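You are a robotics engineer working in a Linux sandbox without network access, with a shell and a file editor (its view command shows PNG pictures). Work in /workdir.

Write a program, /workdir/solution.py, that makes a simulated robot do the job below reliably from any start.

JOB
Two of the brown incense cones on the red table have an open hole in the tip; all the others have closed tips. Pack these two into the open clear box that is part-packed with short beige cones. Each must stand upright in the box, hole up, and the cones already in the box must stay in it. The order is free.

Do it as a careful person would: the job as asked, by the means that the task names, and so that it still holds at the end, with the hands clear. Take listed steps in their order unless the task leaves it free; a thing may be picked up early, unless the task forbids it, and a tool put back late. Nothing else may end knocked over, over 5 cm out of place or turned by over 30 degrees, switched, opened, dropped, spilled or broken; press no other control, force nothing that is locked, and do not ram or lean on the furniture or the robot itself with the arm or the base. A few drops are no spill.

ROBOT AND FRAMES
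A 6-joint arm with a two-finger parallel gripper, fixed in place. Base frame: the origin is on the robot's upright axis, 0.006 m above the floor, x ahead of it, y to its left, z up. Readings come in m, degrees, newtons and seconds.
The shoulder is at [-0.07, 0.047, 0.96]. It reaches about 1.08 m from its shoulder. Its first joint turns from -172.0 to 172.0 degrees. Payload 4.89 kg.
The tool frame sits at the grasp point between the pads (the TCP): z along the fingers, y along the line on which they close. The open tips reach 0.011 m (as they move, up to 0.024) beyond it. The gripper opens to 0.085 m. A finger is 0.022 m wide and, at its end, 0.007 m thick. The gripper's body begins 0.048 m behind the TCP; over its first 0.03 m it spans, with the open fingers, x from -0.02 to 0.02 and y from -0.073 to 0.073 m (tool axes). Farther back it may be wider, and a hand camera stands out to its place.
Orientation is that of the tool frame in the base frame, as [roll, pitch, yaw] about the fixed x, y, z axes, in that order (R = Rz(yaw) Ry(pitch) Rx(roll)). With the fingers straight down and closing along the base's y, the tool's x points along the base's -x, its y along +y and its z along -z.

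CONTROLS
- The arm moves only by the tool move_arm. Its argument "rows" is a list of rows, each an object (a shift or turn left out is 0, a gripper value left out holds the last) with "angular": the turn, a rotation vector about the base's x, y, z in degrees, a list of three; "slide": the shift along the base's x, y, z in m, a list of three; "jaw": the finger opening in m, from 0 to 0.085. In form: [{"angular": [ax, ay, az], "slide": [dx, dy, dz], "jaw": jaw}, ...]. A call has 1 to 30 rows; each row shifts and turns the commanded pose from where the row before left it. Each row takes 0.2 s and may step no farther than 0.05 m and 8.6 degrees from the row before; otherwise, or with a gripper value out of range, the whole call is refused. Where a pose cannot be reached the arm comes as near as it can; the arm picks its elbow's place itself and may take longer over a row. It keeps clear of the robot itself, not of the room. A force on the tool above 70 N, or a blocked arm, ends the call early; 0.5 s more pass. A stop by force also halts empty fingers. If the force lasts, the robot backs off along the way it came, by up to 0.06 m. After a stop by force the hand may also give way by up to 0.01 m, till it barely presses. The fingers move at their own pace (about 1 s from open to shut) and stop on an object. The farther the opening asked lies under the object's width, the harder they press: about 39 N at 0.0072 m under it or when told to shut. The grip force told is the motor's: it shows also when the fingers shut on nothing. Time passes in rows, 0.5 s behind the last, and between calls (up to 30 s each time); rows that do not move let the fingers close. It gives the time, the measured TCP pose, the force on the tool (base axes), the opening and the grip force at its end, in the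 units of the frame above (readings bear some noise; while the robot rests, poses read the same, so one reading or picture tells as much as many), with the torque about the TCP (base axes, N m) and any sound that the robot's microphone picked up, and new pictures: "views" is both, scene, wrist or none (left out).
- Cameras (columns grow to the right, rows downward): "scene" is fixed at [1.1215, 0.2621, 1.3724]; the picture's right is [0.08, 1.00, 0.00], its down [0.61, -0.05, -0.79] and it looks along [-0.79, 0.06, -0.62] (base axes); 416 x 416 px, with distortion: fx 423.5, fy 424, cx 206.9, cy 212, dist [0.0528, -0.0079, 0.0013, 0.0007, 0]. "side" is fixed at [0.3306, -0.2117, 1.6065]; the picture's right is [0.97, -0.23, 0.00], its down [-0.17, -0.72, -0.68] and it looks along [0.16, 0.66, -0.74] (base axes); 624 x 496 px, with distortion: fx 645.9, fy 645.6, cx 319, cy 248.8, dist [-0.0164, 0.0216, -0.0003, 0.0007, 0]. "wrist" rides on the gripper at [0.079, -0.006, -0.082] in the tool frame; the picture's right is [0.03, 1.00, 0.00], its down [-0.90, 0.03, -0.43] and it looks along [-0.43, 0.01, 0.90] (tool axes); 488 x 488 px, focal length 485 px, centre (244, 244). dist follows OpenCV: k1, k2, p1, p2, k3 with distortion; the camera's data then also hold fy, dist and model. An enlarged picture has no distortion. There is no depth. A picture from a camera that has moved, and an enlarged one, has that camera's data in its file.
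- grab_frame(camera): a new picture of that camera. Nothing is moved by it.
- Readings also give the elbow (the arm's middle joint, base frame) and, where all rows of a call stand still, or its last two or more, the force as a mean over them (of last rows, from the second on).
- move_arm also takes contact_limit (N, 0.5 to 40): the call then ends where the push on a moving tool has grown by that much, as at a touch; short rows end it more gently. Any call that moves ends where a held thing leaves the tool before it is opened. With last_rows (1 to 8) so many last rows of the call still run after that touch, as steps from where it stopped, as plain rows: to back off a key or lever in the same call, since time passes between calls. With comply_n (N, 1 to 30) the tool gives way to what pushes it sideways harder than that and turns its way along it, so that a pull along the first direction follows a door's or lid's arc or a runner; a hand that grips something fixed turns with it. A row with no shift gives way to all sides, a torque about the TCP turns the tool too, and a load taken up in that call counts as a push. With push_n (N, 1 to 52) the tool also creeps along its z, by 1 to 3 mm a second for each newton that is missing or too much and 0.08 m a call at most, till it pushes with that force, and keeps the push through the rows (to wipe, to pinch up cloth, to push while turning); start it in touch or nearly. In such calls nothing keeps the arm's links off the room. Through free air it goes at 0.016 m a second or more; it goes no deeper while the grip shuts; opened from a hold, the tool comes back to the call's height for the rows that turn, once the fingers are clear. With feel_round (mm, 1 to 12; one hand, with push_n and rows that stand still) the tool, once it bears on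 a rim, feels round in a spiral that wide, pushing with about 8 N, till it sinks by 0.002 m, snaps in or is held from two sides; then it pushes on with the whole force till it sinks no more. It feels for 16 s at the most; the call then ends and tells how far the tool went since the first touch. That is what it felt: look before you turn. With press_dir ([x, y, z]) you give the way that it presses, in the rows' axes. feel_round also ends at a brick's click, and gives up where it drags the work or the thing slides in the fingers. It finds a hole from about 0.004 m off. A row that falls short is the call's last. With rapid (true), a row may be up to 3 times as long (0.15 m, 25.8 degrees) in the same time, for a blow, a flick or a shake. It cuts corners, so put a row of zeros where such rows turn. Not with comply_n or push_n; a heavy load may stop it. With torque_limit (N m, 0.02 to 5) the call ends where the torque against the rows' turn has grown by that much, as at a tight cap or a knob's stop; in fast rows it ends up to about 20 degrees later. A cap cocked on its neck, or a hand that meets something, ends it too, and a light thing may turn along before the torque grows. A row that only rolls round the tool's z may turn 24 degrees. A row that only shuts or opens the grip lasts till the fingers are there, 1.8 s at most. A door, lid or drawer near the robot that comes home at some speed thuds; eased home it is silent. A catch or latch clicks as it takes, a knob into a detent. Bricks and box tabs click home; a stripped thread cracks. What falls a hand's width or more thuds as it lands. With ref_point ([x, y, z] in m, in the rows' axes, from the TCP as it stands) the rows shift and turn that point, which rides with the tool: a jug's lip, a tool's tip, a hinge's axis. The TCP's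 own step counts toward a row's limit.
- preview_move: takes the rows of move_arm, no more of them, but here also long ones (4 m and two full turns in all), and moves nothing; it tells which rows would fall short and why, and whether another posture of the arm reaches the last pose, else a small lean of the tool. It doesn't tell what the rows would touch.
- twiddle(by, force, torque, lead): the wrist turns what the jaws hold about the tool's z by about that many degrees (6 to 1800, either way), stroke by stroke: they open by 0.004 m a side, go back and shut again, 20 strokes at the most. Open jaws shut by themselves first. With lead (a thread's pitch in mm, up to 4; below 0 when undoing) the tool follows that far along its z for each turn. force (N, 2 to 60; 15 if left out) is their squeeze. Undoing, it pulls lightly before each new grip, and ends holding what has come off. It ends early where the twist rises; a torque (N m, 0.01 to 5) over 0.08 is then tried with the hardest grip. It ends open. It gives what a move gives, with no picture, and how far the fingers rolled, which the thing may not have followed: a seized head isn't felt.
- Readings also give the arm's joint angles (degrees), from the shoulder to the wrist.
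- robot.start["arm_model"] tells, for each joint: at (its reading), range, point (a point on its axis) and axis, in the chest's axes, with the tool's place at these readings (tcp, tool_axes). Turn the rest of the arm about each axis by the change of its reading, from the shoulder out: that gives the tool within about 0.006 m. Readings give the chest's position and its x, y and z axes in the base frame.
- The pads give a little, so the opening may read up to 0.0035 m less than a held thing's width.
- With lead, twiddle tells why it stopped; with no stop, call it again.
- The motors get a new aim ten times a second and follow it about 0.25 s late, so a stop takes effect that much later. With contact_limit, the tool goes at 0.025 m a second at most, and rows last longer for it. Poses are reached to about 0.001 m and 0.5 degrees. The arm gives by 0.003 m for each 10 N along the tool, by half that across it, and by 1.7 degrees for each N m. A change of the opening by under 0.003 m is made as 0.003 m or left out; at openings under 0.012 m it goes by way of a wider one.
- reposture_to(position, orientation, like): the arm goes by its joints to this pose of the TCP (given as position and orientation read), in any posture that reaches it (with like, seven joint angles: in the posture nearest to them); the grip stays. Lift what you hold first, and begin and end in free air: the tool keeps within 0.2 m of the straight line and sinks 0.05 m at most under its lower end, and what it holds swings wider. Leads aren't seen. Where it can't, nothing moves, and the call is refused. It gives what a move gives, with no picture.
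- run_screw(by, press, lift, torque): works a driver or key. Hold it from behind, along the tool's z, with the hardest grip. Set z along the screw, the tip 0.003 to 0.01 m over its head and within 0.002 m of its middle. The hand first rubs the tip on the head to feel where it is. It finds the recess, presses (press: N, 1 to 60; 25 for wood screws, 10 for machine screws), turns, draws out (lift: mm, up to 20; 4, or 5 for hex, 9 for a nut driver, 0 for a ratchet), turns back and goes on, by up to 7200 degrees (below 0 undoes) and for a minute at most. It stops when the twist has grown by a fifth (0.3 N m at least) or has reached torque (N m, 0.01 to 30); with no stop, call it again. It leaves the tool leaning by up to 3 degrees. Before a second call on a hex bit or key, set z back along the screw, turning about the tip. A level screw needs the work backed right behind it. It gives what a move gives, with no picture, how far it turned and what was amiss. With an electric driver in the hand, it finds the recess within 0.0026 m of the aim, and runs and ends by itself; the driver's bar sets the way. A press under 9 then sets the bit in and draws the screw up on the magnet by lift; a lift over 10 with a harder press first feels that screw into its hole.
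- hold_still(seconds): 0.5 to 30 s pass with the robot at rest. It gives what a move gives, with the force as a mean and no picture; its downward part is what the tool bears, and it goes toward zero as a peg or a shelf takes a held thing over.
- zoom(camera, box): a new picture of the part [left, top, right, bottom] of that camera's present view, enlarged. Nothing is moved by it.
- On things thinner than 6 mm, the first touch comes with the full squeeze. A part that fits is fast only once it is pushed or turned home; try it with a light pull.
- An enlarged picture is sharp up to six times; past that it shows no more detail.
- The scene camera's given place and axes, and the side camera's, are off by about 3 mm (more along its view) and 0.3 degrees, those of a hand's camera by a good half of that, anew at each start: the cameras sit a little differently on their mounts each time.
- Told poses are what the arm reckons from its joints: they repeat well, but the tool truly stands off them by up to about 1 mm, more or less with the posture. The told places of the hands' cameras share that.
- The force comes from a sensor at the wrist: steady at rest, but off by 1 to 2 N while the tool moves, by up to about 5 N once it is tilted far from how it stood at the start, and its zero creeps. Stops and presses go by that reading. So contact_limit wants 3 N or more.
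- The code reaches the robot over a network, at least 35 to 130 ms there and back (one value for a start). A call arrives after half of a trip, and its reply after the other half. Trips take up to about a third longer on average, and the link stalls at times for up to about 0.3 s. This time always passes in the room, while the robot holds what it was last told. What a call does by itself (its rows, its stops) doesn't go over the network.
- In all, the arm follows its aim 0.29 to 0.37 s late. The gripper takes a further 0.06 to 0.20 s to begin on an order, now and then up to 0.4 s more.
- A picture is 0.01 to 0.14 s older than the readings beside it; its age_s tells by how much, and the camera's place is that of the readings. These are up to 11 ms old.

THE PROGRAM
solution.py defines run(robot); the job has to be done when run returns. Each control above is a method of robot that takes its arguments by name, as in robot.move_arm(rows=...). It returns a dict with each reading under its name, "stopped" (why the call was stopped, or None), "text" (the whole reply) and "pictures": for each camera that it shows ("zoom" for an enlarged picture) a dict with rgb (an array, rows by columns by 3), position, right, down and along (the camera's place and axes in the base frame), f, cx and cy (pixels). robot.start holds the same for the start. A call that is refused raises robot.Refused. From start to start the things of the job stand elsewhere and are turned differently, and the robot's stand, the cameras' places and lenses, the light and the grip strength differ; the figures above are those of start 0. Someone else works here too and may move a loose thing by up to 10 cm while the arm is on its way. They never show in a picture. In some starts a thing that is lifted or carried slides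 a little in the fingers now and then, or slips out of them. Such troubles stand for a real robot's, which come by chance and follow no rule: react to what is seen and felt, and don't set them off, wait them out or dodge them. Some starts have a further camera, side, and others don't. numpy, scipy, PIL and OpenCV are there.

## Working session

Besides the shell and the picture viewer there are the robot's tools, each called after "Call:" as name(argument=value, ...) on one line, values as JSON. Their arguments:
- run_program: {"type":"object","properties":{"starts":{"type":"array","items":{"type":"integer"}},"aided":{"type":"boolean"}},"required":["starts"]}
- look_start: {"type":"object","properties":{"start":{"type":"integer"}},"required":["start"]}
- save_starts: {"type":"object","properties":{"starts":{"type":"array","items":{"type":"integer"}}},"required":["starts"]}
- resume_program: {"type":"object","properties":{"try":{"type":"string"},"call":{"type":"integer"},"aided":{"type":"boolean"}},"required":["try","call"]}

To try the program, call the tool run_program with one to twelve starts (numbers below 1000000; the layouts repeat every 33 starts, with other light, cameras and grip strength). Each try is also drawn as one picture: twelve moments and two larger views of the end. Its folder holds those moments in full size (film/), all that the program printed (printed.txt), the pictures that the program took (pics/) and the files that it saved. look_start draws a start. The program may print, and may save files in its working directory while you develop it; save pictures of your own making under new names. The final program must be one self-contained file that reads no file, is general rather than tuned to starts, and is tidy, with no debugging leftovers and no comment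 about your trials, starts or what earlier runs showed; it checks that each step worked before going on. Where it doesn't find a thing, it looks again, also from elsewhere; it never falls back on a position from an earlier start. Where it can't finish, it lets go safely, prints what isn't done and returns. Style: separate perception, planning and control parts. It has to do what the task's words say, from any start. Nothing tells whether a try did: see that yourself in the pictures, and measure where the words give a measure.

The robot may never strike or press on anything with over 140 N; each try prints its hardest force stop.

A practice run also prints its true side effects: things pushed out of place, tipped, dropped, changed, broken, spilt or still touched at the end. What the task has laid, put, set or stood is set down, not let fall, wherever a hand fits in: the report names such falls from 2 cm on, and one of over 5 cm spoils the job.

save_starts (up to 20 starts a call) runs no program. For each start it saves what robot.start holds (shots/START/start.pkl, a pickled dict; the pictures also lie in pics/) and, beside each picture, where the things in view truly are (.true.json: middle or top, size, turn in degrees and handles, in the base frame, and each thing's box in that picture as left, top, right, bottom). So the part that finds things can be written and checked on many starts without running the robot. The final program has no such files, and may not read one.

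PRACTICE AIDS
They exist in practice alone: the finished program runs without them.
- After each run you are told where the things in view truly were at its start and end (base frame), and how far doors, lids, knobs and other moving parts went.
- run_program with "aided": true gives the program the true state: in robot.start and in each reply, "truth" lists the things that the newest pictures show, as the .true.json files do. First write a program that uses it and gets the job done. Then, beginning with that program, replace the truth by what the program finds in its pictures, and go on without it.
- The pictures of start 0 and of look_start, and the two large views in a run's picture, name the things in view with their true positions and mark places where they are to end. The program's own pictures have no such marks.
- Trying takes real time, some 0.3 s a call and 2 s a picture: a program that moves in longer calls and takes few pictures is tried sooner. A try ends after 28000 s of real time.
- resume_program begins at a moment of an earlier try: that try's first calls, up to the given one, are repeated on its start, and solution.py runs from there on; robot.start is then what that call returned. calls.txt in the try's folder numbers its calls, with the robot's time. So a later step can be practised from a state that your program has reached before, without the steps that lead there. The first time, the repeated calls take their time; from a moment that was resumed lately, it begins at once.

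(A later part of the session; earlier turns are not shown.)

```bash
cd /workdir && sed -n 50,150p src/c_planning.py
```

```text
        pose, camera = Pose.from_reading(start, 0.0), start["pictures"]["wrist"]
        self.eye = (np.array(camera["position"]) - pose.point) @ pose.axes
        self.gaze = unit(np.array(camera["along"]) - 0.07 * np.array(camera["down"])) @ pose.axes
        self._shapes = {}

    def wrist(self, pose):
        """The angles of the first and last joints, and the place where the forearm ends."""
        x, y, z = pose.axes.T
        centre = pose.point - self.hand_length * z
        swing = self.ahead(centre)
        link = unit(np.cross(z, direction(swing + 90.0)))
        roll = wrap(bearing([-link @ x, link @ y]), swing - pose.heading)
        return swing, roll, centre - self.knuckle_length * link

    def reaches(self, pose, spare=0.012):
        swing, roll, knuckle = self.wrist(pose)
        left = direction(swing + 90.0)
        stretch = np.linalg.norm(knuckle - self.shoulder - self.side_step * left)
        return 0.22 < stretch < self.arm_length - spare and abs(roll) < 165.0 and abs(pose.axes[:, 2] @ left) < 0.85

    def ahead(self, point):
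        """The first joint's angle with the wrist over a point; at that heading the last joint is at its middle."""
        aside = self.side_step / max(level_distance(point, self.shoulder), abs(self.side_step))
        return bearing(point - self.shoulder) - np.degrees(np.arcsin(aside))

    def headings(self, point, step):
        """Headings all round, each counted the way that the wrist can turn to it."""
        return self.ahead(point) + np.arange(-180.0, 180.0, step)

    def hand(self, opening):
        """Balls (centres in the tool frame, radii) that hold the hand, with more to spare far from its tips."""
        key = round(opening, 3)
        if key not in self._shapes:
            x, y, z = self.eye
            blocks = finger_blocks(key) + [((-0.022, -0.04, -0.10), (0.022, 0.04, -0.048)),            # palm
                                           ((0.03, y - 0.024, z - 0.04), (x + 0.022, y + 0.024, z + 0.006)),  # camera
                                           ((-0.055, -0.018, -0.12), (-0.03, 0.018, -0.078))]          # connector
            skin = np.vstack([lattice(low, high, 0.004 if index < 4 else 0.012)
                              for index, (low, high) in enumerate(blocks)])
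            margins = np.interp(tip_reach(key) - skin[:, 2], [0.025, 0.08], [0.0, 0.006])
            core = np.outer(np.linspace(0.115, self.hand_length + 0.02, 7), -UP)
            self._shapes[key] = np.vstack([skin, core]), np.r_[margins, np.linspace(0.048, 0.062, 7)]
        return self._shapes[key]

    def balls(self, pose, opening, load=None):
        """The hand, the wrist and a held cone as balls in the base frame."""
        centres, radii = self.hand(opening)
        carried = load.rings() if load else np.zeros((0, 3))
        return (np.vstack([pose.to_base(centres), self.wrist(pose)[2], carried]),
                np.r_[radii, 0.07, np.full(len(carried), 0.004)])


class Obstacles:
    """The table, a wall at each of its ends, and the things on it as level slabs."""

    def __init__(self, room, box, grid, low_things):
        self.room, self.grid = room, grid
        cells = grid.points(room.height)
        heights = np.ceil(low_things / 0.002 - 1e-6) * 0.002
        rows, columns = room.grid.indices(cells)
        tall = room.tall_things(box)[:, rows, columns]
        slabs = [(room.behind_front(cells) > -0.02, -1.0, 0.0)]
        slabs += [(heights >= top, -1.0, top) for top in np.unique(heights[heights > 0])]
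        slabs += [(layer, rise - 0.01, rise + 0.01) for layer, rise in zip(tall, room.LAYERS)]
        masks, bottoms, tops = zip(*slabs)
        self.outlines = np.dstack([grid.distance_to(mask) for mask in masks])
        self.bottoms, self.tops = np.float32(bottoms), np.float32(tops)
        self.shadow = grid.distance_to((heights > 0) | tall.any(axis=0))

    def floor_gaps(self, points):
        """Level distance to the nearest thing on or over the table."""
        return np.minimum(self.shadow[self.grid.indices(points)], self.room.within_ends(points) + WALL_GAP)

    def gaps(self, points):
        beside = self.outlines[self.grid.indices(points)]
        rise = np.float32(points[..., 2:] - self.room.height)
        beyond = np.maximum(rise - self.tops, self.bottoms - rise)
        gaps = np.where((beside > 0) & (beyond > 0), np.sqrt(beside ** 2 + beyond ** 2), np.maximum(beside, beyond))
        return np.minimum(gaps.min(axis=-1), self.room.within_ends(points) + WALL_GAP)

    def clearance(self, centres, radii):
        return float(np.min(self.gaps(centres) - radii))


def standing_grasps(cone, headings):
    """Pinches near the tip, as (pose, cost); a tall cone is taken so high that the fingers clear a short one."""
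    depth = float(np.interp(cone.length, [0.038, 0.043], [0.0135, 0.0095]))
    for tilt, heading in product(np.arange(-52.0, 53.0, 4.0), headings):
        ahead = tip_reach(2 * cone.radius(depth)) - 0.006 * np.cos(np.radians(tilt))
        askew = abs(cone.plumb @ direction(heading + 90.0))
        yield Pose.tilted(cone.below_tip(depth - 0.006), heading, tilt, ahead), 0.00015 * abs(tilt) + 0.02 * askew


def lying_grasps(cone, ahead, leans, rolls=(0,), skews=(0,), shifts=(0,)):
    """Pinches across a lying cone, as (pose, cost).

    The hand leans toward the tip, is rolled about the axis and skewed to it, and is shifted from the middle to the tip.
    """
    along = unit(at_height(cone.axis, 0.0))
    corners = np.array(list(product((-PAD_HALF_WIDTH, PAD_HALF_WIDTH), (-0.018, 0.018), [tip_reach(0.02)])))
    for lean, roll, skew, way in product(leans, rolls, skews, (1.0, -1.0)):
```

```bash
cd /workdir && sed -n 1,300p src/b_perception.py
```

```text
# --------------------------------------------------------------------------
# Perception
# --------------------------------------------------------------------------

UNSEEN, CLOTH, NAVY, TAN, GREY, PALE = range(6)


def log_chroma(rgb):
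    """Redness and yellowness of each pixel, nearly free of shading."""
    logs = np.log(rgb + 6.0)
    return logs[..., 0] - logs[..., 1], logs[..., 1] - logs[..., 2]


def disc(diameter):
    size = 2 * int(diameter / 2) + 1
    return cv2.getStructuringElement(cv2.MORPH_ELLIPSE, (size, size))


def sample(image, pixels, outside=0.0):
    """Image values at (column, row) places; class pictures are not interpolated."""
    mode = cv2.INTER_NEAREST if image.dtype == np.uint8 else cv2.INTER_LINEAR
    places = np.clip(pixels, -9, 9999).astype(np.float32).reshape(len(pixels), -1, 2)
    values = cv2.remap(image, places, None, mode, borderValue=outside)
    return values.reshape(pixels.shape[:-1] + image.shape[2:])


class Calibration:
    """What is learnt about a camera in a run: its colour cast and its error on the mount."""

    def __init__(self):
        self.white = np.array([-0.04, -0.03])
        self.mount = np.zeros(6)       # shift and turn, in the tool frame

    def balance(self, pictures):
        """Takes the colour cast from the cones, which make up most of what is yellowish."""
        rgb = np.concatenate([picture[::3, ::3].reshape(-1, 3) for picture in pictures])
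        red, yellow = log_chroma(rgb[(rgb.max(axis=1) > 50) & (rgb.max(axis=1) < 245)])
        for _ in range(3):
            cones = (yellow - self.white[1] > 0.14) & (np.abs(red - self.white[0] - 0.16) < 0.15)
            if cones.sum() > 1000:
                self.white = np.array([np.median(red[cones]) - 0.145, np.percentile(yellow[cones], 25) - 0.205])


class View:
    """A picture with its camera and, for the hand's camera, the hand's pose, opening and load."""

    def __init__(self, picture, calibration, pose=None, opening=None, load=None):
        self.rgb = cv2.GaussianBlur(np.asarray(picture["rgb"], np.float32), (0, 0), 0.7)
        self.told_origin = np.array(picture["position"], float)
        self.told_axes = np.array([picture["right"], picture["down"], picture["along"]], float)
        self.focal = np.array([picture["f"], picture.get("fy", picture["f"])], float)
        self.centre = np.array([picture["cx"], picture["cy"]], float)
        self.distortion = np.array(picture.get("dist", [0.0, 0.0]), float)[:2]
        self.calibration, self.pose = calibration, pose
        self.tool_axes = pose.axes if pose else np.eye(3)
        self.open_sight = self._sight_past_hand(opening, load)
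        self._classes = (None, None)

    @property
    def origin(self):
        return self.told_origin + self.tool_axes @ self.calibration.mount[:3]

    @property
    def axes(self):
        return self.told_axes @ turn(self.tool_axes @ self.calibration.mount[3:]).T

    def project(self, points):
        local = (points - self.origin) @ self.axes.T
        flat = local[..., :2] / np.maximum(local[..., 2:], 1e-3)
        if self.distortion.any():
            square = np.minimum((flat ** 2).sum(axis=-1, keepdims=True), 1.0)
            flat = flat * (1 + self.distortion[0] * square + self.distortion[1] * square ** 2)
        return flat * self.focal + self.centre

    def on_plane(self, pixels, z):
        """Where the rays of these pixels meet a level plane."""
        flat = (np.asarray(pixels, float) - self.centre) / self.focal
        flat = flat / (1 + self.distortion[0] * (flat ** 2).sum(axis=-1, keepdims=True))
        rays = flat @ self.axes[:2] + self.axes[2]
        return self.origin + rays * (z - self.origin[2]) / np.minimum(rays[..., 2:], -1e-3)

    def pixels_per_metre(self, z):
        return self.focal[0] / (self.origin[2] - z)

    def chroma(self):
        red, yellow = log_chroma(self.rgb)
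        white = self.calibration.white.astype(np.float32)
        return red - white[0], yellow - white[1]

    @property
    def classes(self):
        """Each pixel's material: red cloth, navy border or floor, tan cone, or something grey or pale."""
        white = tuple(self.calibration.white)
        if self._classes[0] != white:
            red, yellow = self.chroma()
            light = self.rgb.mean(axis=2)
            plain_cloth = light[red > 0.45]
            cloth_light = np.median(plain_cloth) if plain_cloth.size > 500 else np.median(light)
            classes = np.where(light < 1.1 * cloth_light, GREY, PALE).astype(np.uint8)
            bluish = cv2.GaussianBlur(np.minimum(red, 0) + yellow, (0, 0), 1.5) < -0.05
            classes[bluish & (light < 0.95 * cloth_light)] = NAVY
            classes[red > 0.22] = CLOTH
            classes[(yellow > 0.13) & (red < 0.5)] = TAN
            classes[~self.open_sight] = UNSEEN
            self._classes = (white, classes)
        return self._classes[1]

    def classes_at(self, points):
        return sample(self.classes, self.project(points))

    def footprint(self, z, cell, widest=42.0):
        """A raster over the part of a level plane that is seen steeply enough."""
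        rows, columns = self.rgb.shape[:2]
        corners = self.on_plane([[0, 0], [columns, 0], [0, rows], [columns, rows]], z)[:, :2]
        reach = (self.origin[2] - z) * np.tan(np.radians(widest))
        corners = np.clip(corners, self.origin[:2] - reach, self.origin[:2] + reach)
        return Grid(corners.min(axis=0) - 0.01, corners.max(axis=0) + 0.01, cell)

    def _sight_past_hand(self, opening, load):
        hidden = np.zeros(self.rgb.shape[:2], np.uint8)
        solids = [load.swollen(0.005).rings()] if load else []
        margin = 0.0025 if self.pose and opening > 0.05 else 0.001
        for low, high in finger_blocks(opening) if self.pose else []:
            corners = np.array(list(product(*zip(np.array(low) - margin, np.array(high) + margin))))
            solids.append(self.pose.to_base(corners))
        for solid in solids:
            pixels = np.clip(self.project(solid), -20000, 20000)
            cv2.fillConvexPoly(hidden, cv2.convexHull(pixels.astype(np.int32)), 1)
        return hidden == 0


def find_holes(view, z, grid=None, least=0.25):
    """Dark spots ringed all round by a cone's colour, at tip height: (place, contrast), best first."""
    grid = grid or view.footprint(z, 0.0007)
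    pixels = view.project(grid.points(z))
    light = sample(np.log(view.rgb[..., :2].mean(axis=2) + 8.0), pixels)
    classes = sample(view.classes, pixels)
    red, yellow = (cv2.GaussianBlur(sample(part, pixels), (0, 0), 0.001 / grid.cell) for part in view.chroma())
    tan_light = np.where(classes == TAN, light, np.float32(0))
    half = int(0.007 / grid.cell) + 1
    ring = []
    for spoke in direction(np.arange(0.0, 360.0, 22.5))[:, :2] / grid.cell:
        stroke = np.zeros((2 * half + 1, 2 * half + 1), np.uint8)
        ends = [tuple(int(round(v)) for v in half + spoke * radius) for radius in (0.003, 0.0065)]
        ring.append(cv2.dilate(tan_light, cv2.line(stroke, *ends, 1)))
    contrast = np.partition(ring, 1, axis=0)[1] - cv2.GaussianBlur(light, (0, 0), 0.001 / grid.cell)
    contrast[(classes == UNSEEN) | (red - yellow > 0.3)] = 0.0      # cloth seen between cones
    return [(grid.point(index, z), float(contrast[index])) for index in grid.peaks(contrast, least, 0.008)]


def cone_outline(view, cone, count=48):
    """Even stations round a cone's silhouette: their weights on `cone.rings()`, and outward normals."""
    pixels = view.project(cone.rings())
    corners = cv2.convexHull(pixels.astype(np.float32), returnPoints=False)[:, 0]
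    following = np.roll(corners, -1)
    sides = pixels[following] - pixels[corners]
    lengths = np.linalg.norm(sides, axis=1)
    ends = np.cumsum(lengths)
    stations = (np.arange(count) + 0.5) * ends[-1] / count
    side = np.searchsorted(ends, stations)
    rest = (ends[side] - stations) / lengths[side]
    weights = np.zeros((count, len(pixels)))
    weights[np.arange(count), corners[side]] = rest
    weights[np.arange(count), following[side]] = 1.0 - rest
    normals = unit(sides[side, ::-1] * [1.0, -1.0])
    outward = np.sign(((weights @ pixels - pixels.mean(axis=0)) * normals).sum(axis=1))
    return weights, normals * outward[:, None]


def cone_likeness(view, cone):
    """From 0 to 1: how well a silhouette is filled with a cone's colour and stands out round about."""
    shares = []
    for shape in (cone.swollen(-0.002), cone.swollen(0.005)):
        classes = view.classes_at(cone_outline(view, shape)[0] @ shape.rings())
        shares.append(np.sum(classes == TAN) / max(np.sum(classes != UNSEEN), 12))
    return float(shares[0] * (1.0 - shares[1]))


def find_hollow_cones(view, table_height, grid=None):
    """Standing cones with a hole in the tip, as one picture tells them: (cone, merit), best first."""
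    found = []
    for hole, contrast in find_holes(view, table_height + CONE_LENGTH - HOLE_DEPTH, grid, least=0.35):
        cone = Cone(at_height(hole, table_height), hole + HOLE_DEPTH * UP)
        found.append((cone, min(contrast, 1.3) * cone_likeness(view, cone)))
    return sorted((item for item in found if item[1] > 0.22), key=lambda item: -item[1])


def trace_cone(view, cone, reach):
    """Finds the edge of the cone's colour across each station of its outline."""
    weights, normals = cone_outline(view, cone)
    scale = view.focal[0] / ((cone.middle - view.origin) @ view.axes[2])
    pitch, window = 0.0002, 8
    steps = int(reach / pitch) + window
    offsets = (np.arange(-steps, steps) + 0.5) * pitch * scale
    stations = view.project(weights @ cone.rings())
    strips = stations[:, None] + offsets[:, None] * normals[:, None]
    tan = sample((view.classes == TAN).astype(np.float32), strips)
    other = sample((~np.isin(view.classes, (TAN, UNSEEN))).astype(np.float32), strips)
    inside, outside = (np.lib.stride_tricks.sliding_window_view(part, window, axis=1).mean(axis=2)
                       for part in (tan, other))
    strength = inside[:, :-window] + outside[:, window:]
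    shifts = offsets[window - 1:-window] + 0.5 * pitch * scale
    best = np.argmax(strength - 0.02 * np.abs(shifts) / (reach * scale), axis=1)
    clear = strength.max(axis=1) > 1.6
    edges = stations + shifts[best, None] * normals
    return weights[clear], edges[clear], normals[clear] / scale


def fit_cone(views, cone, expectation, holes=(), reaches=(0.005, 0.003, 0.002)):
    """Fits a cone to its silhouettes and to sightings (view, pixel) of its hole.

    `expectation` gives a cone's departures from what is known, in standard deviations.
    Returns the cone and the share of its outline that the pictures bear out.
    """
    def shaped(millimetres):
        values = millimetres / 1000.0
        return Cone(values[:3], values[3:6], values[6], values[7], cone.plumb)

    def misses(trial, traces):
        rings = trial.rings()
        return np.concatenate([((view.project(weights @ rings) - edges) * normals).sum(axis=1)
                               for view, (weights, edges, normals) in zip(views, traces)])

    def residuals(millimetres, traces):
        trial = shaped(millimetres)
        off_hole = [(view.project(trial.hole) - pixel) / view.pixels_per_metre(trial.tip[2]) / 0.001
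                    for view, pixel in holes]
        return np.concatenate([np.tanh(misses(trial, traces) / 0.002) * 2.0, expectation(trial), *off_hole])

    for reach in reaches:
        traces = [trace_cone(view, cone, reach) for view in views]
        start = 1000.0 * np.r_[cone.base, cone.tip, cone.base_radius, cone.tip_radius]
        change = least_squares(lambda step: residuals(start + step, traces), np.zeros(8), max_nfev=25).x
        cone = shaped(start + change)
    return cone, float(np.sum(np.abs(misses(cone, traces)) < 0.0012) / (48 * len(views)))


def usual_shape(cone):
    return np.array([(cone.base_radius - CONE_BASE_RADIUS) / 0.0007, (cone.tip_radius - CONE_TIP_RADIUS) / 0.0007,
                     (cone.length - CONE_LENGTH) / 0.005])


def same_shape(cone, known):
    return np.array([cone.base_radius - known.base_radius, cone.tip_radius - known.tip_radius,
                     cone.length - known.length]) / 0.0003


def sight_hole(view, cone, within):
    """The pixel and the contrast of the hole near a cone's tip, or None."""
    for place, contrast in find_holes(view, cone.hole[2], Grid.around(cone.hole, within + 0.01, 0.0005), least=0.3):
        if level_distance(place, cone.hole) < within:
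            return view.project(place), contrast
    return None


def measure_standing_cone(views, guess):
    """The cone, if several views agree on a hole at the tip of a standing cone there; else None."""
    def standing(cone):
        return np.r_[usual_shape(cone), (cone.tip - cone.base)[:2] / 0.002, (cone.base[2] - guess.base[2]) / 0.0005]

    sightings = [(view, *sighting) for view in views if (sighting := sight_hole(view, guess, 0.006))]
    if len(sightings) < 0.7 * len(views) or np.median([contrast for _, _, contrast in sightings]) < 0.5:
        return None
    holes = [(view, pixel) for view, pixel, _ in sightings]
    cone, support = fit_cone(views, guess, standing, holes)
    off_hole = np.median([np.linalg.norm(view.project(cone.hole) - pixel) / view.pixels_per_metre(cone.hole[2])
                          for view, pixel in holes])
    if off_hole > 0.002 or support < 0.25 or abs(cone.length - CONE_LENGTH) > 0.009 or cone.slant > 30.0:
        return None
    return replace(cone, plumb=UP if cone.slant < ASKEW else cone.axis)


def confirm_cone(view, known):
    """The known cone, shifted to where a close view shows it; None if it is not there."""
    def unmoved(cone):
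        shift = cone.middle - known.middle
        return np.r_[same_shape(cone, known), shift / [0.002, 0.002, 0.0002], (cone.axis - known.axis) / 0.01]

    cone, support = fit_cone([view], known, unmoved, reaches=(0.004, 0.002))
    core = cone.swollen(-0.003)
    classes = view.classes_at(cone_outline(view, core)[0] @ core.rings())
    filled = np.sum(classes == TAN) > 0.7 * np.sum(classes != UNSEEN)
    return (cone if support > 0.3 else known) if filled and support > 0.1 else None


def measure_held_cone(view, known, pinch):
    """The held cone, which may have slid or swung about the point where the pads pinch it."""
    depth = (known.tip - pinch) @ known.axis

    def pinched(cone):
        slide = (cone.below_tip(depth) - known.below_tip(depth)) @ view.tool_axes
        return np.r_[same_shape(cone, known), slide / [0.0007, 0.0005, 0.002], (cone.axis - known.axis) / 0.03]

    cone, support = fit_cone([view], known, pinched, reaches=(0.007, 0.004, 0.002))
    return replace(cone, plumb=unit(known.plumb + cone.axis - known.axis)) if support > 0.15 else known


def tan_footprint(views, grid, z):
    """Where something tan may stand: seen as such, and in no view as open ground."""
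    classes = np.array([view.classes_at(grid.points(z)) for view in views])
```

```bash
cd /workdir && sed -n 300,581p src/b_perception.py
```

```text
    classes = np.array([view.classes_at(grid.points(z)) for view in views])
    covered = (classes == TAN).any(axis=0) & ~np.isin(classes, (CLOTH, NAVY, GREY)).any(axis=0)
    return cv2.morphologyEx(covered.astype(np.uint8), cv2.MORPH_OPEN, disc(0.005 / grid.cell)) > 0


def lying_cone(middle, toward_tip, table_height):
    half = CONE_LENGTH / 2 * direction(toward_tip)
    return Cone(at_height(middle - half, table_height + CONE_BASE_RADIUS),
                at_height(middle + half, table_height + CONE_TIP_RADIUS))


def find_lying_cones(view, room):
    """Cone shapes that lie where the table was bare before: (cone, merit), best first."""
    z = room.height + 0.009
    grid = view.footprint(z, 0.0015, widest=35.0)
    points = grid.points(z)
    tan = ((view.classes_at(points) == TAN) & room.on_table(points)).astype(np.float32)
    newly_tan = tan * room.once_bare[room.grid.indices(points)]
    pattern = Grid.around(np.zeros(2), 24.01 * grid.cell, grid.cell)
    angles, scores = np.arange(0.0, 360.0, 10.0), []
    for angle in angles:
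        along, across, _ = np.moveaxis(pattern.points(0.0) @ turn(angle * UP), 2, 0)
        radius = np.interp(along, [-CONE_LENGTH / 2, CONE_LENGTH / 2], [CONE_BASE_RADIUS, CONE_TIP_RADIUS])
        beyond = np.maximum(np.abs(along) - CONE_LENGTH / 2, np.abs(across) - radius)
        inside, ring = (np.float32(part / part.sum()) for part in (beyond < 0, (beyond > 0.001) & (beyond < 0.005)))
        newness = np.minimum(cv2.filter2D(newly_tan, -1, inside) / 0.45, 1.0)
        scores.append((cv2.filter2D(tan, -1, inside) - 0.6 * cv2.filter2D(tan, -1, ring)) * newness)
    score, best_angle = np.max(scores, axis=0), angles[np.argmax(scores, axis=0)]
    return [(lying_cone(grid.point(index, z), best_angle[index], room.height), float(score[index]) - 0.2)
            for index in grid.peaks(score, 0.55, 0.015)]


def measure_lying_cone(views, guess, table_height):
    """The lying cone, tried both ways round, if it has a hollow cone's blunt shape; else None."""
    def lying(cone):
        lift = np.array([cone.base[2] - cone.base_radius, cone.tip[2] - cone.tip_radius]) - table_height
        return np.r_[usual_shape(cone), lift / [0.002, 0.004]]

    turned = lying_cone(guess.middle, bearing(-guess.axis), table_height)
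    cone, support = max((fit_cone(views, start, lying, reaches=(0.006, 0.005, 0.003, 0.002))
                         for start in (guess, turned)), key=lambda fit: fit[1] - 0.02 * np.abs(usual_shape(fit[0])).sum())
    blunt = cone.tip_radius > 0.75 * CONE_TIP_RADIUS and cone.base_radius > 0.88 * CONE_BASE_RADIUS
    fits = support > 0.3 and abs(cone.length - CONE_LENGTH) < 0.008
    return replace(cone, plumb=cone.axis) if fits and blunt else None


def measure_lead(views, lead, table_height):
    """The hollow cone that close views show at about a lead's place, or None."""
    if lead.lying:
        return measure_lying_cone(views, lying_cone(lead.middle, bearing(lead.axis), table_height), table_height)
    nearby = Grid.around(lead.tip, 0.03, 0.0006)
    sightings = [item for view in views for item in find_hollow_cones(view, table_height, nearby)
                 if level_distance(item[0].tip, lead.tip) < 0.018]
    return measure_standing_cone(views, max(sightings, key=lambda item: item[1])[0]) if sightings else None


def rim_lines(view, z):
    """How much each pixel stands out as part of a thin, whitish line."""
    blue = np.log(view.rgb[..., 1:].min(axis=2) + 8.0)
    lines = cv2.morphologyEx(blue, cv2.MORPH_TOPHAT, disc(0.007 * view.pixels_per_metre(z)))
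    return np.where(np.isin(view.classes, (UNSEEN, TAN)), np.float32(0), lines)


def find_boxes(view, z):
    """Rims that hold both cones and a clear sight of the cloth: (box, merit), best first."""
    grid = view.footprint(z, 0.0015, widest=50.0)
    points = grid.points(z)
    lines = np.clip(sample(rim_lines(view, z), view.project(points)) / 0.15 - 0.8, 0.0, 1.0)
    lines = cv2.GaussianBlur(cv2.dilate(lines, disc(3)), (0, 0), 0.7)
    half = int(0.08 / grid.cell)
    yaws = np.arange(-90.0, 90.0, 3.0)
    scores = []
    for yaw in yaws:
        outline = np.zeros((2 * half + 1, 2 * half + 1), np.float32)
        cells = np.rint(Box(np.zeros(3), yaw).rim()[0] / grid.cell).astype(int) + half
        outline[cells[:, 1], cells[:, 0]] = 1.0
        scores.append(cv2.filter2D(lines, -1, outline / outline.sum(), borderType=cv2.BORDER_CONSTANT))
    score, best_yaw = np.max(scores, axis=0), yaws[np.argmax(scores, axis=0)]
    found = []
    for index in grid.peaks(score, 0.55, 0.03):
        box = Box(grid.point(index, z), float(best_yaw[index]))
        inside = view.classes_at(points[box.beyond_floor(points) < 0.004])
        cones, cloth = np.mean(inside == TAN), np.mean(inside == CLOTH)
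        if cones > 0.12 and cloth > 0.12:
            found.append((box, float(score[index] + min(cloth, 0.3))))
    return sorted(found, key=lambda item: -item[1])


def trace_rim(view, lines, box, reach):
    """Finds the middle of the bright line across each station of the rim."""
    points, outward = box.rim()
    offsets = np.arange(-reach, reach + 1e-6, 0.0002)
    strips = view.project(points[:, None] + offsets[:, None] * outward[:, None])
    profiles = sample(lines, strips)
    crest = offsets[np.argmax(ndimage.gaussian_filter1d(profiles, 5.0, axis=1), axis=1)]
    near = np.abs(offsets - crest[:, None]) < 0.0035
    height = (profiles * near).max(axis=1, keepdims=True)
    weights = np.clip(profiles - 0.4 * height, 0.0, 0.3 * height) * near + 1e-9
    middles = (weights[..., None] * strips).sum(axis=1) / weights.sum(axis=1, keepdims=True)
    clear = (height[:, 0] > 0.15) & ~(near & np.isin(sample(view.classes, strips), (UNSEEN, TAN))).any(axis=1)
    tangents = view.project(points + 0.001 * np.cross(UP, outward)) - view.project(points)
    depths = (points - view.origin) @ view.axes[2]
    normals = unit(tangents[:, ::-1] * [1.0, -1.0]) * depths[:, None] / view.focal[0]
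    return clear, middles[clear], normals[clear]


def fit_box(views, box, calibrate=False):
    """Fits the box's place and turn to its rim; returns it with the share of the rim borne out in each view.

    With `calibrate`, views from several sides also settle its height and size and the camera's mount.
    """
    calibration = views[0].calibration
    lines = [rim_lines(view, box.centre[2]) for view in views]
    spreads = np.array([0.001] * 2 + [1.0, 0.001, 0.01] + [0.0025] * 3 + [0.2] * 3)

    def adopt(change, start, mount):
        step = np.pad(change, (0, len(spreads) - len(change))) * spreads
        calibration.mount = mount + step[5:]
        return Box(start.centre + step[[0, 1, 3]], start.yaw + step[2], start.scale + step[4])

    def misses(trial, traces):
        points = trial.rim()[0]
        return [((view.project(points[clear]) - middles) * normals).sum(axis=1)
                for view, (clear, middles, normals) in zip(views, traces)]

    def residuals(change, start, mount, traces):
        off_rim = np.concatenate(misses(adopt(change, start, mount), traces))
        return np.r_[np.arcsinh(off_rim / 0.0007) * 0.7, calibration.mount / spreads[5:], 0.02 * change]

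    for reach in (0.012, 0.008, 0.005, 0.005):
        traces = [trace_rim(view, line, box, reach) for view, line in zip(views, lines)]
        before = (box, calibration.mount)
        change = least_squares(residuals, np.zeros(11 if calibrate else 3), args=(*before, traces), max_nfev=20).x
        box = adopt(change, *before)
    return box, np.array([np.sum(np.abs(part) < 0.001) / 96 for part in misses(box, traces)])


class Room:
    """What all the pictures so far tell about the table: its cloth, its edges and the tall things on it."""

    LAYERS = np.arange(0.02, TALL_THINGS - 0.005, 0.01)

    def __init__(self, fixed_views):
        self.fixed_views, self.views = fixed_views, []
        self.rebuild(USUAL_TABLE_HEIGHT)

    def rebuild(self, table_height):
        self.height = table_height
        wide = Grid.around(np.zeros(2), 1.2, 0.01)
        cloth = wide.points(table_height)[self._largest(self._fixed_classes(wide, CLOTH))]
        if len(cloth) < 50:
            raise Unfinished("no red table is in sight")
        self.grid = Grid(np.maximum(cloth.min(axis=0) - 0.3, -1.2), np.minimum(cloth.max(axis=0) + 0.3, 1.2), 0.004)
        self.cells = self.grid.points(table_height)
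        self.cloth_from_afar = self._fixed_classes(self.grid, CLOTH)
        self.watched = self._fixed_classes(self.grid, CLOTH, NAVY, TAN, GREY, PALE)
        self.seen, self.well_seen, self.cloth, self.navy, self.clear = (np.zeros_like(self.watched) for _ in range(5))
        self.carved, self.suspect = (np.zeros((len(self.LAYERS),) + self.seen.shape, bool) for _ in range(2))
        for view in self.views:
            self._enter(view)
        self._find_edges()

    def add(self, view):
        self.views.append(view)
        self._enter(view)
        self._find_edges()

    @property
    def once_bare(self):
        return self.cloth | self.navy

    @property
    def bare(self):
        """Where the latest view from above showed nothing on the cloth."""
        return ~ndimage.binary_opening(~self.clear)

    @property
    def surface(self):
        return self.on_table(self.cells) & (self.grid.distance_to(self.cloth | self.cloth_from_afar) < 0.08)

    def behind_front(self, points):
        return points @ direction(self.facing) - self.front

    def within_ends(self, points):
        """Distance inward from the table's ends as far as seen; a wall may stand at either."""
        across = points @ direction(self.facing + 90.0)
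        return np.minimum(self.ends[1] - across, across - self.ends[0])

    def on_table(self, points):
        return (self.behind_front(points) > -0.005) & (self.within_ends(points) > 0.0)

    def tall_things(self, box):
        """The stacks and tins, layer by layer: what looks like them and no view sees through, or was never seen."""
        solid = np.zeros_like(self.carved)
        for layer in range(len(self.LAYERS)):
            solid[layer] = ~self.carved[layer] & (self.suspect[layer] | solid[max(layer - 1, 0)])
        footed = solid[2] & (self.behind_front(self.cells) > 0.02) & self.on_table(self.cells)
        if box:
            footed &= box.beyond_floor(self.cells) > 0.016
        footed = cv2.morphologyEx(footed.astype(np.uint8), cv2.MORPH_OPEN, disc(0.024 / self.grid.cell)) > 0
        solid &= self.grid.distance_to(footed) < 0.05
        labels, _ = ndimage.label(solid, np.ones((3, 3, 3)))
        solid &= np.isin(labels, labels[2][footed])
        solid[:3] |= solid[3]
        unknown = ~self.seen & ~self.cloth_from_afar & (self.behind_front(self.cells) > 0.0)
        return solid | (ndimage.binary_opening(unknown, iterations=5) & ~self.carved)

    def low_things(self, box):
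        """A coarse height map: all that is not bare cloth counts as high as a cone."""
        taken = ~self.bare | (box.beyond_floor(self.cells) < 0.016 if box else False)
        return LOW_THINGS * (taken & (self.behind_front(self.cells) > 0.0))

    def low_things_near(self, grid, views, box, without=None, packed=()):
        """A fine height map from close views of the grid's middle, `without` a cone that is to be grasped."""
        points = grid.points(self.height)
        beyond = box.beyond_floor(points)
        covered = tan_footprint(views, grid, self.height + 0.004) & ((beyond < 0.002) | (beyond > 0.012))
        if without:
            rows, columns = grid.indices(without.swollen(0.004).rings())
            outline = cv2.convexHull(np.column_stack([columns, rows]).astype(np.int32))
            covered = cv2.fillConvexPoly(covered.astype(np.uint8), outline, 0)
            covered = cv2.morphologyEx(covered, cv2.MORPH_OPEN, disc(0.007 / grid.cell)) > 0
        fine = np.clip(SIDE_SLOPE * (0.0012 - grid.distance_to(covered)), 0.0,
                       np.where(beyond < 0.002, FLOOR_THICKNESS + PACKED_HEIGHT, LOW_THINGS))
        fine[(beyond > 0.0015) & (beyond < 0.012)] = RIM_HEIGHT + 0.0015
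        for cone in packed:
            for depth in np.arange(-0.002, cone.length, 0.002):
                centre = cone.below_tip(depth)
                within = np.hypot(grid.x - centre[0], grid.y - centre[1]) < cone.radius(depth)
                fine[within] = np.maximum(fine[within], centre[2] - self.height)
        close = np.linalg.norm(points - points.mean(axis=(0, 1)), axis=-1) < 0.09
        return np.where(close, fine, self.low_things(box)[self.grid.indices(points)])

    def _fixed_classes(self, grid, *wanted):
        return np.any([np.isin(view.classes_at(grid.points(self.height)), wanted) for view in self.fixed_views], axis=0)

    @staticmethod
    def _largest(mask):
        """The mask's largest patch, without specks and bridging narrow gaps."""
        mask = ndimage.binary_opening(mask)
        labels, _ = ndimage.label(ndimage.binary_dilation(mask, iterations=4))
        return mask & (labels == np.argmax(np.bincount(labels[mask], minlength=1)))

    def _enter(self, view):
        outline = view.footprint(self.height, 0.02, widest=55.0).points(0.0).reshape(-1, 3)
        rows, columns = self.grid.indices(np.vstack([outline, view.origin]))
        window = np.s_[rows.min():rows.max() + 1, columns.min():columns.max() + 1]
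        cells = self.cells[window]
        ground = view.classes_at(cells)
        steep = unit(view.origin - cells)[..., 2] > np.cos(np.radians(33.0))
        self.seen[window] |= ground != UNSEEN
        self.cloth[window] |= ground == CLOTH
        self.navy[window] |= ndimage.binary_opening(ground == NAVY)
        whole = (ground != UNSEEN) & (view.classes_at(cells + CONE_LENGTH * UP) != UNSEEN)
        self.well_seen[window] |= steep & ndimage.binary_erosion(whole, iterations=3)
        self.clear[window] = np.where(steep & (ground != UNSEEN), np.isin(ground, (CLOTH, NAVY)), self.clear[window])

        scale = view.pixels_per_metre(self.height)
        bulky = np.isin(view.classes, (GREY, PALE)).astype(np.uint8)
        bulky = cv2.morphologyEx(bulky, cv2.MORPH_CLOSE, disc(0.003 * scale))
        bulky = cv2.morphologyEx(bulky | (view.classes == UNSEEN), cv2.MORPH_OPEN, disc(0.012 * scale)) > 0
        coarse = np.select([view.classes == UNSEEN, bulky, view.classes == TAN], [UNSEEN, PALE, TAN], CLOTH)
        for layer, rise in enumerate(self.LAYERS):
            met = sample(coarse.astype(np.uint8), view.project(cells + rise * UP))
            self.suspect[layer][window] |= met == PALE
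            self.carved[layer][window] |= (met == CLOTH) | ((met == TAN) & (rise > LOW_THINGS))

    def _find_edges(self):
        cloth = self._largest(self.cloth | (self.cloth_from_afar & ~self.seen))
        points = self.cells[cloth]
        distances = np.hypot(points[:, 0], points[:, 1])
        near = points[distances < distances.min() + 0.2]
        self.hub = near.mean(axis=0)
        facings = bearing(points[np.argmin(distances)]) + np.arange(-30.0, 30.0, 0.5)
        fronts = np.percentile(near @ direction(facings).T, 0.5, axis=0)
        best = np.argmin(direction(facings) @ self.hub - fronts)
        self.facing, self.front = float(facings[best]), float(fronts[best])
        border = self.navy & (self.grid.distance_to(cloth) < 0.07) & (self.behind_front(self.cells) > 0.02)
        across = np.sort(self.cells[cloth | border] @ direction(self.facing + 90.0))
        self.ends = across[10], across[-11]
```

```bash
cd /workdir && cat devtail.py replay.py t.py lg.sh ed.py exp1.py; ls runs
```

```text
# ---- development tracing (never part of the final file) ----
import pickle as _pk, time as _tm, traceback as _tb
_LOG = None; _REC = []; _STATE = {}
def _say(*a):
    if _LOG: _LOG.write(' '.join(map(str, a)) + '\n'); _LOG.flush()
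def _fmt(x):
    if isinstance(x, Cone): return f'Cone(b={np.round(x.base*1e3,1).tolist()} d={np.round((x.tip-x.base)*1e3,1).tolist()} r={x.base_radius*1e3:.1f}/{x.tip_radius*1e3:.1f})'
    if isinstance(x, Box): return f'Box({np.round(at_height(x.centre,x.floor_height)*1e3,1).tolist()} {x.yaw:.1f} {x.scale:.3f})'
    if isinstance(x, Pose): return f'Pose({np.round(x.point*1e3).astype(int).tolist()} h={x.heading:.0f} tilt={x.lean@direction(x.heading+90.):.0f}/{x.lean@direction(x.heading):.0f})'
    if isinstance(x, Grasp): return f'Grasp({_fmt(x.pose)} o={x.opening*1e3:.0f} d={x.depth*1e3:.1f})'
    if isinstance(x, (list, tuple)): return '[' + ', '.join(_fmt(v) for v in x[:3]) + (f' +{len(x)-3}' if len(x) > 3 else '') + ']'
    if isinstance(x, np.ndarray): return str(np.round(x, 3).tolist()) if x.size < 12 else 'arr'
    if isinstance(x, float): return f'{x:.4f}'
    return str(x) if isinstance(x, (bool, int, str, type(None), Exception)) else '.'
def _truth():
    out = []
    for t in _STATE.get('truth') or []:
        if 'hollow' in t['name']: out.append(f"{np.round(np.array(t['centre'])*1e3).astype(int).tolist()}t{t['tilt']}")
        if t['name'] == 'open box': out.append(f"box{np.round(np.array(t['top'])*1e3).astype(int).tolist()}{t['yaw']}")
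    return ' '.join(sorted(out))
def _trace(owner, name, args=False, truth=False, quiet=False):
    fn = owner[name] if isinstance(owner, dict) else getattr(owner, name)
    def wrapped(*a, **k):
        t0 = _tm.process_time(); r = fn(*a, **k)
        if r or not quiet:
            _say(f'#{len(_REC)}', name, _fmt([v for v in a if _fmt(v) != '.']) if args else '', '->', _fmt(r), f'({_tm.process_time()-t0:.1f}s)', ('TRUE ' + _truth()) if truth else '')
        return r
    owner.__setitem__(name, wrapped) if isinstance(owner, dict) else setattr(owner, name, wrapped)
class _Proxy:
    def __init__(s, robot): s.r = robot; s.start = robot.start; s.Refused = robot.Refused; _STATE['truth'] = robot.start.get('truth')
    def move_arm(s, **k):
        r = s.r.move_arm(**k); _REC.append((k, r))
        if r.get('truth'): _STATE['truth'] = r['truth']
        extra = [l for l in r['text'].split('\n') if 'sound' in l or 'hear' in l or 'reach' in l]
        if r['stopped'] or extra or k['rows'][0].get('jaw', 1) < 0.022: _say(f'#{len(_REC)}', 't', r['time'], r['position'], 'jaw', k['rows'][0].get('jaw'), 'w', r['gripper_width'], r['gripper_force'], 'F', r['ft_force'], (r['stopped'] or '')[:60], extra)
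        return r
_run = run
def run(robot):
    global _LOG
    _LOG = open('log.txt', 'w'); g = globals()
    for n in ('measure_lying_cone', 'confirm_cone', 'fit_box', 'measure_standing_cone'): _trace(g, n, truth=True)
    _trace(g, 'measure_held_cone', args=True, truth=True)
    for n in ('find_lying_cones', 'find_boxes'): _trace(g, n, quiet=True)
    for n in ('_fitting', 'slot', 'rest', 'check_pose'): _trace(Planner, n)
    for n in ('scan', 'recover'): _trace(Job, n, args=True)
    _trace(Job, 'inspect', args=True)
    try: _run(_Proxy(robot))
    except Exception: _say(_tb.format_exc()); print('CRASH', _tb.format_exc()[-300:])
    finally:
        _say('END', _REC[-1][1]['time'] if _REC else 0, _truth())
        _pk.dump((robot.start, _REC), open('rec.pkl', 'wb'))
"""Replays a recorded try through the present code (valid while it makes the same calls)."""
import pickle, numpy as np, cv2, sol as S
from grid import grid
np.set_printoptions(suppress=True,precision=1,linewidth=200)
def load(run): return pickle.load(open(f'runs/{run}/rec.pkl','rb'))
def mkviews(run,cal=None):
    st,rec=load(run); cal=cal or S.Calibration(); V={}
    for i,(k,r) in enumerate(rec):
        if r['pictures'].get('wrist'):
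            j=r['joint angles']; V[i+1]=S.View(r['pictures']['wrist'],cal,S.Pose.from_reading(r,j[0]-j[-1]),r['gripper_width']); V[i+1].r=r
    cal.balance([V[i].rgb for i in sorted(V)[:4]])
    return st,rec,V,cal
def crop(v,cone,size=300,half=0.035,cls=False,more=()):
    c=v.project(cone.middle); h=half*v.focal[0]/((cone.middle-v.origin)@v.axes[2]); k=size/(2*h)
    M=np.array([[k,0,size/2-k*c[0]],[0,k,size/2-k*c[1]]])
    src=PAL[v.classes] if cls else np.clip(v.rgb[...,::-1],0,255).astype('u1')
    im=cv2.warpAffine(src,M,(size,size),flags=cv2.INTER_CUBIC if not cls else 0)
    for cn,col in [(cone,(0,255,0))]+[(m,(255,255,0)) for m in more]:
        P=v.project(cn.rings())@M[:,:2].T+M[:,2]
        for p in P: cv2.circle(im,tuple(int(round(x)) for x in p),1,col,-1)
    return im
PAL=np.array([(0,0,0),(60,40,160),(120,40,0),(90,190,220),(110,110,110),(240,240,240)],'u1')
def setup(run,upto):
    """room, box and calibration from the recorded views up to a call"""
    import re
    st,rec,V,cal=mkviews(run); L=[l for l in open(f'runs/{run}/log.txt') if ' fit_box ' in l][0]
    n=int(L.split()[0][1:]); x,y,z,yaw=map(float,re.search(r'Box\(\[(.*?), (.*?), (.*?)\] (\S+)',L).groups())
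    box,_=S.fit_box([V[i] for i in sorted(V) if i<=n][-7:],S.Box(np.array([x,y,z+41.5])/1e3,yaw),True)
    room=S.Room([S.View(p,S.Calibration()) for k,p in st['pictures'].items() if k!='wrist'])
    room.views=[V[i] for i in sorted(V) if i<=upto and V[i].r['gripper_width']>.08]; room.rebuild(box.table_height)
    return st,rec,V,box,room,S.Planner(st,room)
def hmap(H,top=.16,size=440): return cv2.resize(cv2.applyColorMap((H/top*255).clip(0,255).astype('u1'),cv2.COLORMAP_VIRIDIS),(size,size),interpolation=0)
def pic(v,size=440): return cv2.resize(np.clip(v.rgb[...,::-1],0,255).astype('u1'),(size,size),interpolation=cv2.INTER_AREA)
def truths(im,g,V,size=440):
    k=size/(g.x.shape[0]*g.cell); seen=set()
    for v in V:
        for t in v.r.get('truth',[]):
            if 'centre' in t and max(t['size'][:2])>.05:
                c=(np.array(t['centre'][:2])-g.low)*k; cv2.polylines(im,[cv2.boxPoints((tuple(c),tuple(np.array(t['size'][:2])*k),t['yaw'])).astype(int)],True,(0,0,255),1)
    return im
from replay import *
exec(open('devtail.py').read().split('def _truth')[0].replace('isinstance(x, ','isinstance(x, S.',4).replace('at_height','S.at_height').replace('direction(','S.direction('))
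st,rec,V,box,room,P=setup('010_start10',49)
views=[V[i] for i in range(45,50) if i in V]; c=S.measure_lead(views,S.lying_cone(np.array([.396,.848,0]),165.,.762),room.height)
ob=P.obstacles_near(c.middle,.22,views,box,c); T=P.table_obstacles(box); g=P.fetching_grasps(c,ob)[0]
spots = room.cells[::4, ::4].reshape(-1, 3); margin = np.minimum(T.floor_gaps(spots), room.behind_front(spots) - 0.02); print((margin>.024).sum(),room.hub*100)
spot=np.array([.5,.44,room.height]); print(T.floor_gaps(spot),room.behind_front(spot))
for h in P.body.headings(spot,45.):
    t=g.pose.headed(h); m=c.carried(g.pose,t); sh=spot-S.at_height(m.middle,m.lowest); t=t.shifted(sh)
    print(round(h),P.body.reaches(t,.03),round(P._room_to_work(T,t,.034),4),[(P.body.reaches(q,.03),round(P._room_to_work(T,q,.034),4)) for q,_ in S.lying_grasps(m.shifted(sh),P.body.ahead(spot),[52])])
print(_fmt(P.rest(T,g.pose,c,.034,False)))
# lg.sh run from to : log lines, shortened
awk -v a=${2:-0} -v b=${3:-9999} '{n=substr($1,2)+0; if ($1!~/^#/ || (n>=a && n<=b)) print}' runs/$1/log.txt | grep -v -E " scan | find_boxes |check_pose| inspect " | sed -E 's/ box\[[^]]*\]-?[0-9.]+//; s/, Grasp\(.*\) (\+[0-9]+)\]/ \1]/; s/stopped in row/row/; s/the force on the tool changed.*/touch/; s/\([0-9.]+s\)//; s/measure_//; s/  +/ /g; s/, /,/g' | cut -c1-${4:-210}
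def sub(part, old, new, count=1):
    import glob
    p=glob.glob(f'/workdir/src/{part}_*.py')[0]; s=open(p).read()
    assert s.count(old)>=1, ('missing',old[:60])
    assert count==0 or s.count(old)==count, ('many',s.count(old),old[:60])
    open(p,'w').write(s.replace(old,new))
def cut(part, begin, end, new):
    import glob
    p=glob.glob(f'/workdir/src/{part}_*.py')[0]; s=open(p).read()
    assert s.count(begin)==1, ('begin',s.count(begin),begin)
    i=s.index(begin); j=s.index(end,i+1) if end else len(s)
    open(p,'w').write(s[:i]+new+s[j:])

def run(robot):
    arm=Arm(robot); table=0.766; along=direction(133.)
    def true():
        t=min([t for t in arm.reading['truth'] if 'hollow' in t['name']],key=lambda t:level_distance(t['centre'],arm.pose.point)); return np.array(t['centre']),t['tilt'],t['foot_top_z']
    def go(*a,**k):
        try: arm.follow(*a,**k); return ''
        except Setback: return 'STOP'
    go([arm.pose.shifted(.07*UP)],GENTLE,picture=True); print(true())
    spot=np.array([.255,.565,table])
    for lean,jaw in ((0,.02),(0,.037),(28,.02),(50,.02)):
        p=Pose.tilted(spot+.011*np.sin(np.radians(lean))*UP,200.,lean,.0243)
        go([p.shifted(.06*UP)],jaw=jaw); go([p.shifted(.003*UP)],CAREFUL,guarded=True); ok=arm.follow([p.shifted(-.01*UP)],.0005,guarded=True)
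        print('touch',lean,jaw,not ok,round((arm.measured.point[2]-p.point[2])*1e3,1),arm.reading['ft_force'])
        go([p.shifted(.06*UP)],GENTLE)
    for lean,shift in ((28,0),(0,-.008),(50,0),(28,-.008)):
        go([Pose.tilted([.215,.59,.84],133.,lean,.0243)],jaw=.034,picture=True)
        c=true()[0]; p=Pose.tilted(at_height(c-shift*along,table+.011*np.sin(np.radians(lean))),133.,lean,.0243)
        go([p.shifted(.03*UP)],GENTLE); go([p.shifted(.004*UP)],CAREFUL,guarded=True); arm.follow([p.shifted(-.01*UP)],CREEPING,guarded=True); out=[round((arm.measured.point[2]-p.point[2])*1e3,1)]
        go([arm.pose.shifted(.001*UP)]); q=arm.pose
        for jaw in (.024,.016,.013):
            out.append(go([],jaw=jaw,picture=True)); out.append((jaw,arm.opening,arm.reading['gripper_force'],arm.reading['ft_force'][2],float(round((c-true()[0])@along*1e3,1)),true()[1]))
            if arm.opening>jaw+.002: break
        out.append(go([q.shifted(.01*UP)],CAREFUL,picture=True)); out.append(('up',float(round(true()[0][2]-c[2],3)),true()[1])); go([q],CAREFUL)
        print(lean,shift,*out)
        go([],jaw=.034); go([p.shifted(.05*UP)],GENTLE)
003_start0
004_start0
005_start0
005_start2
005_start5
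006_start1
006_start10
006_start12
006_start18
006_start20
006_start25
006_start4
006_start7
006_start8
006_start9
007_start10
008_start20
009_start0
010_start0
010_start10
010_start7
011_start10
011_start20
011_start7
012_start20
013_start20
```

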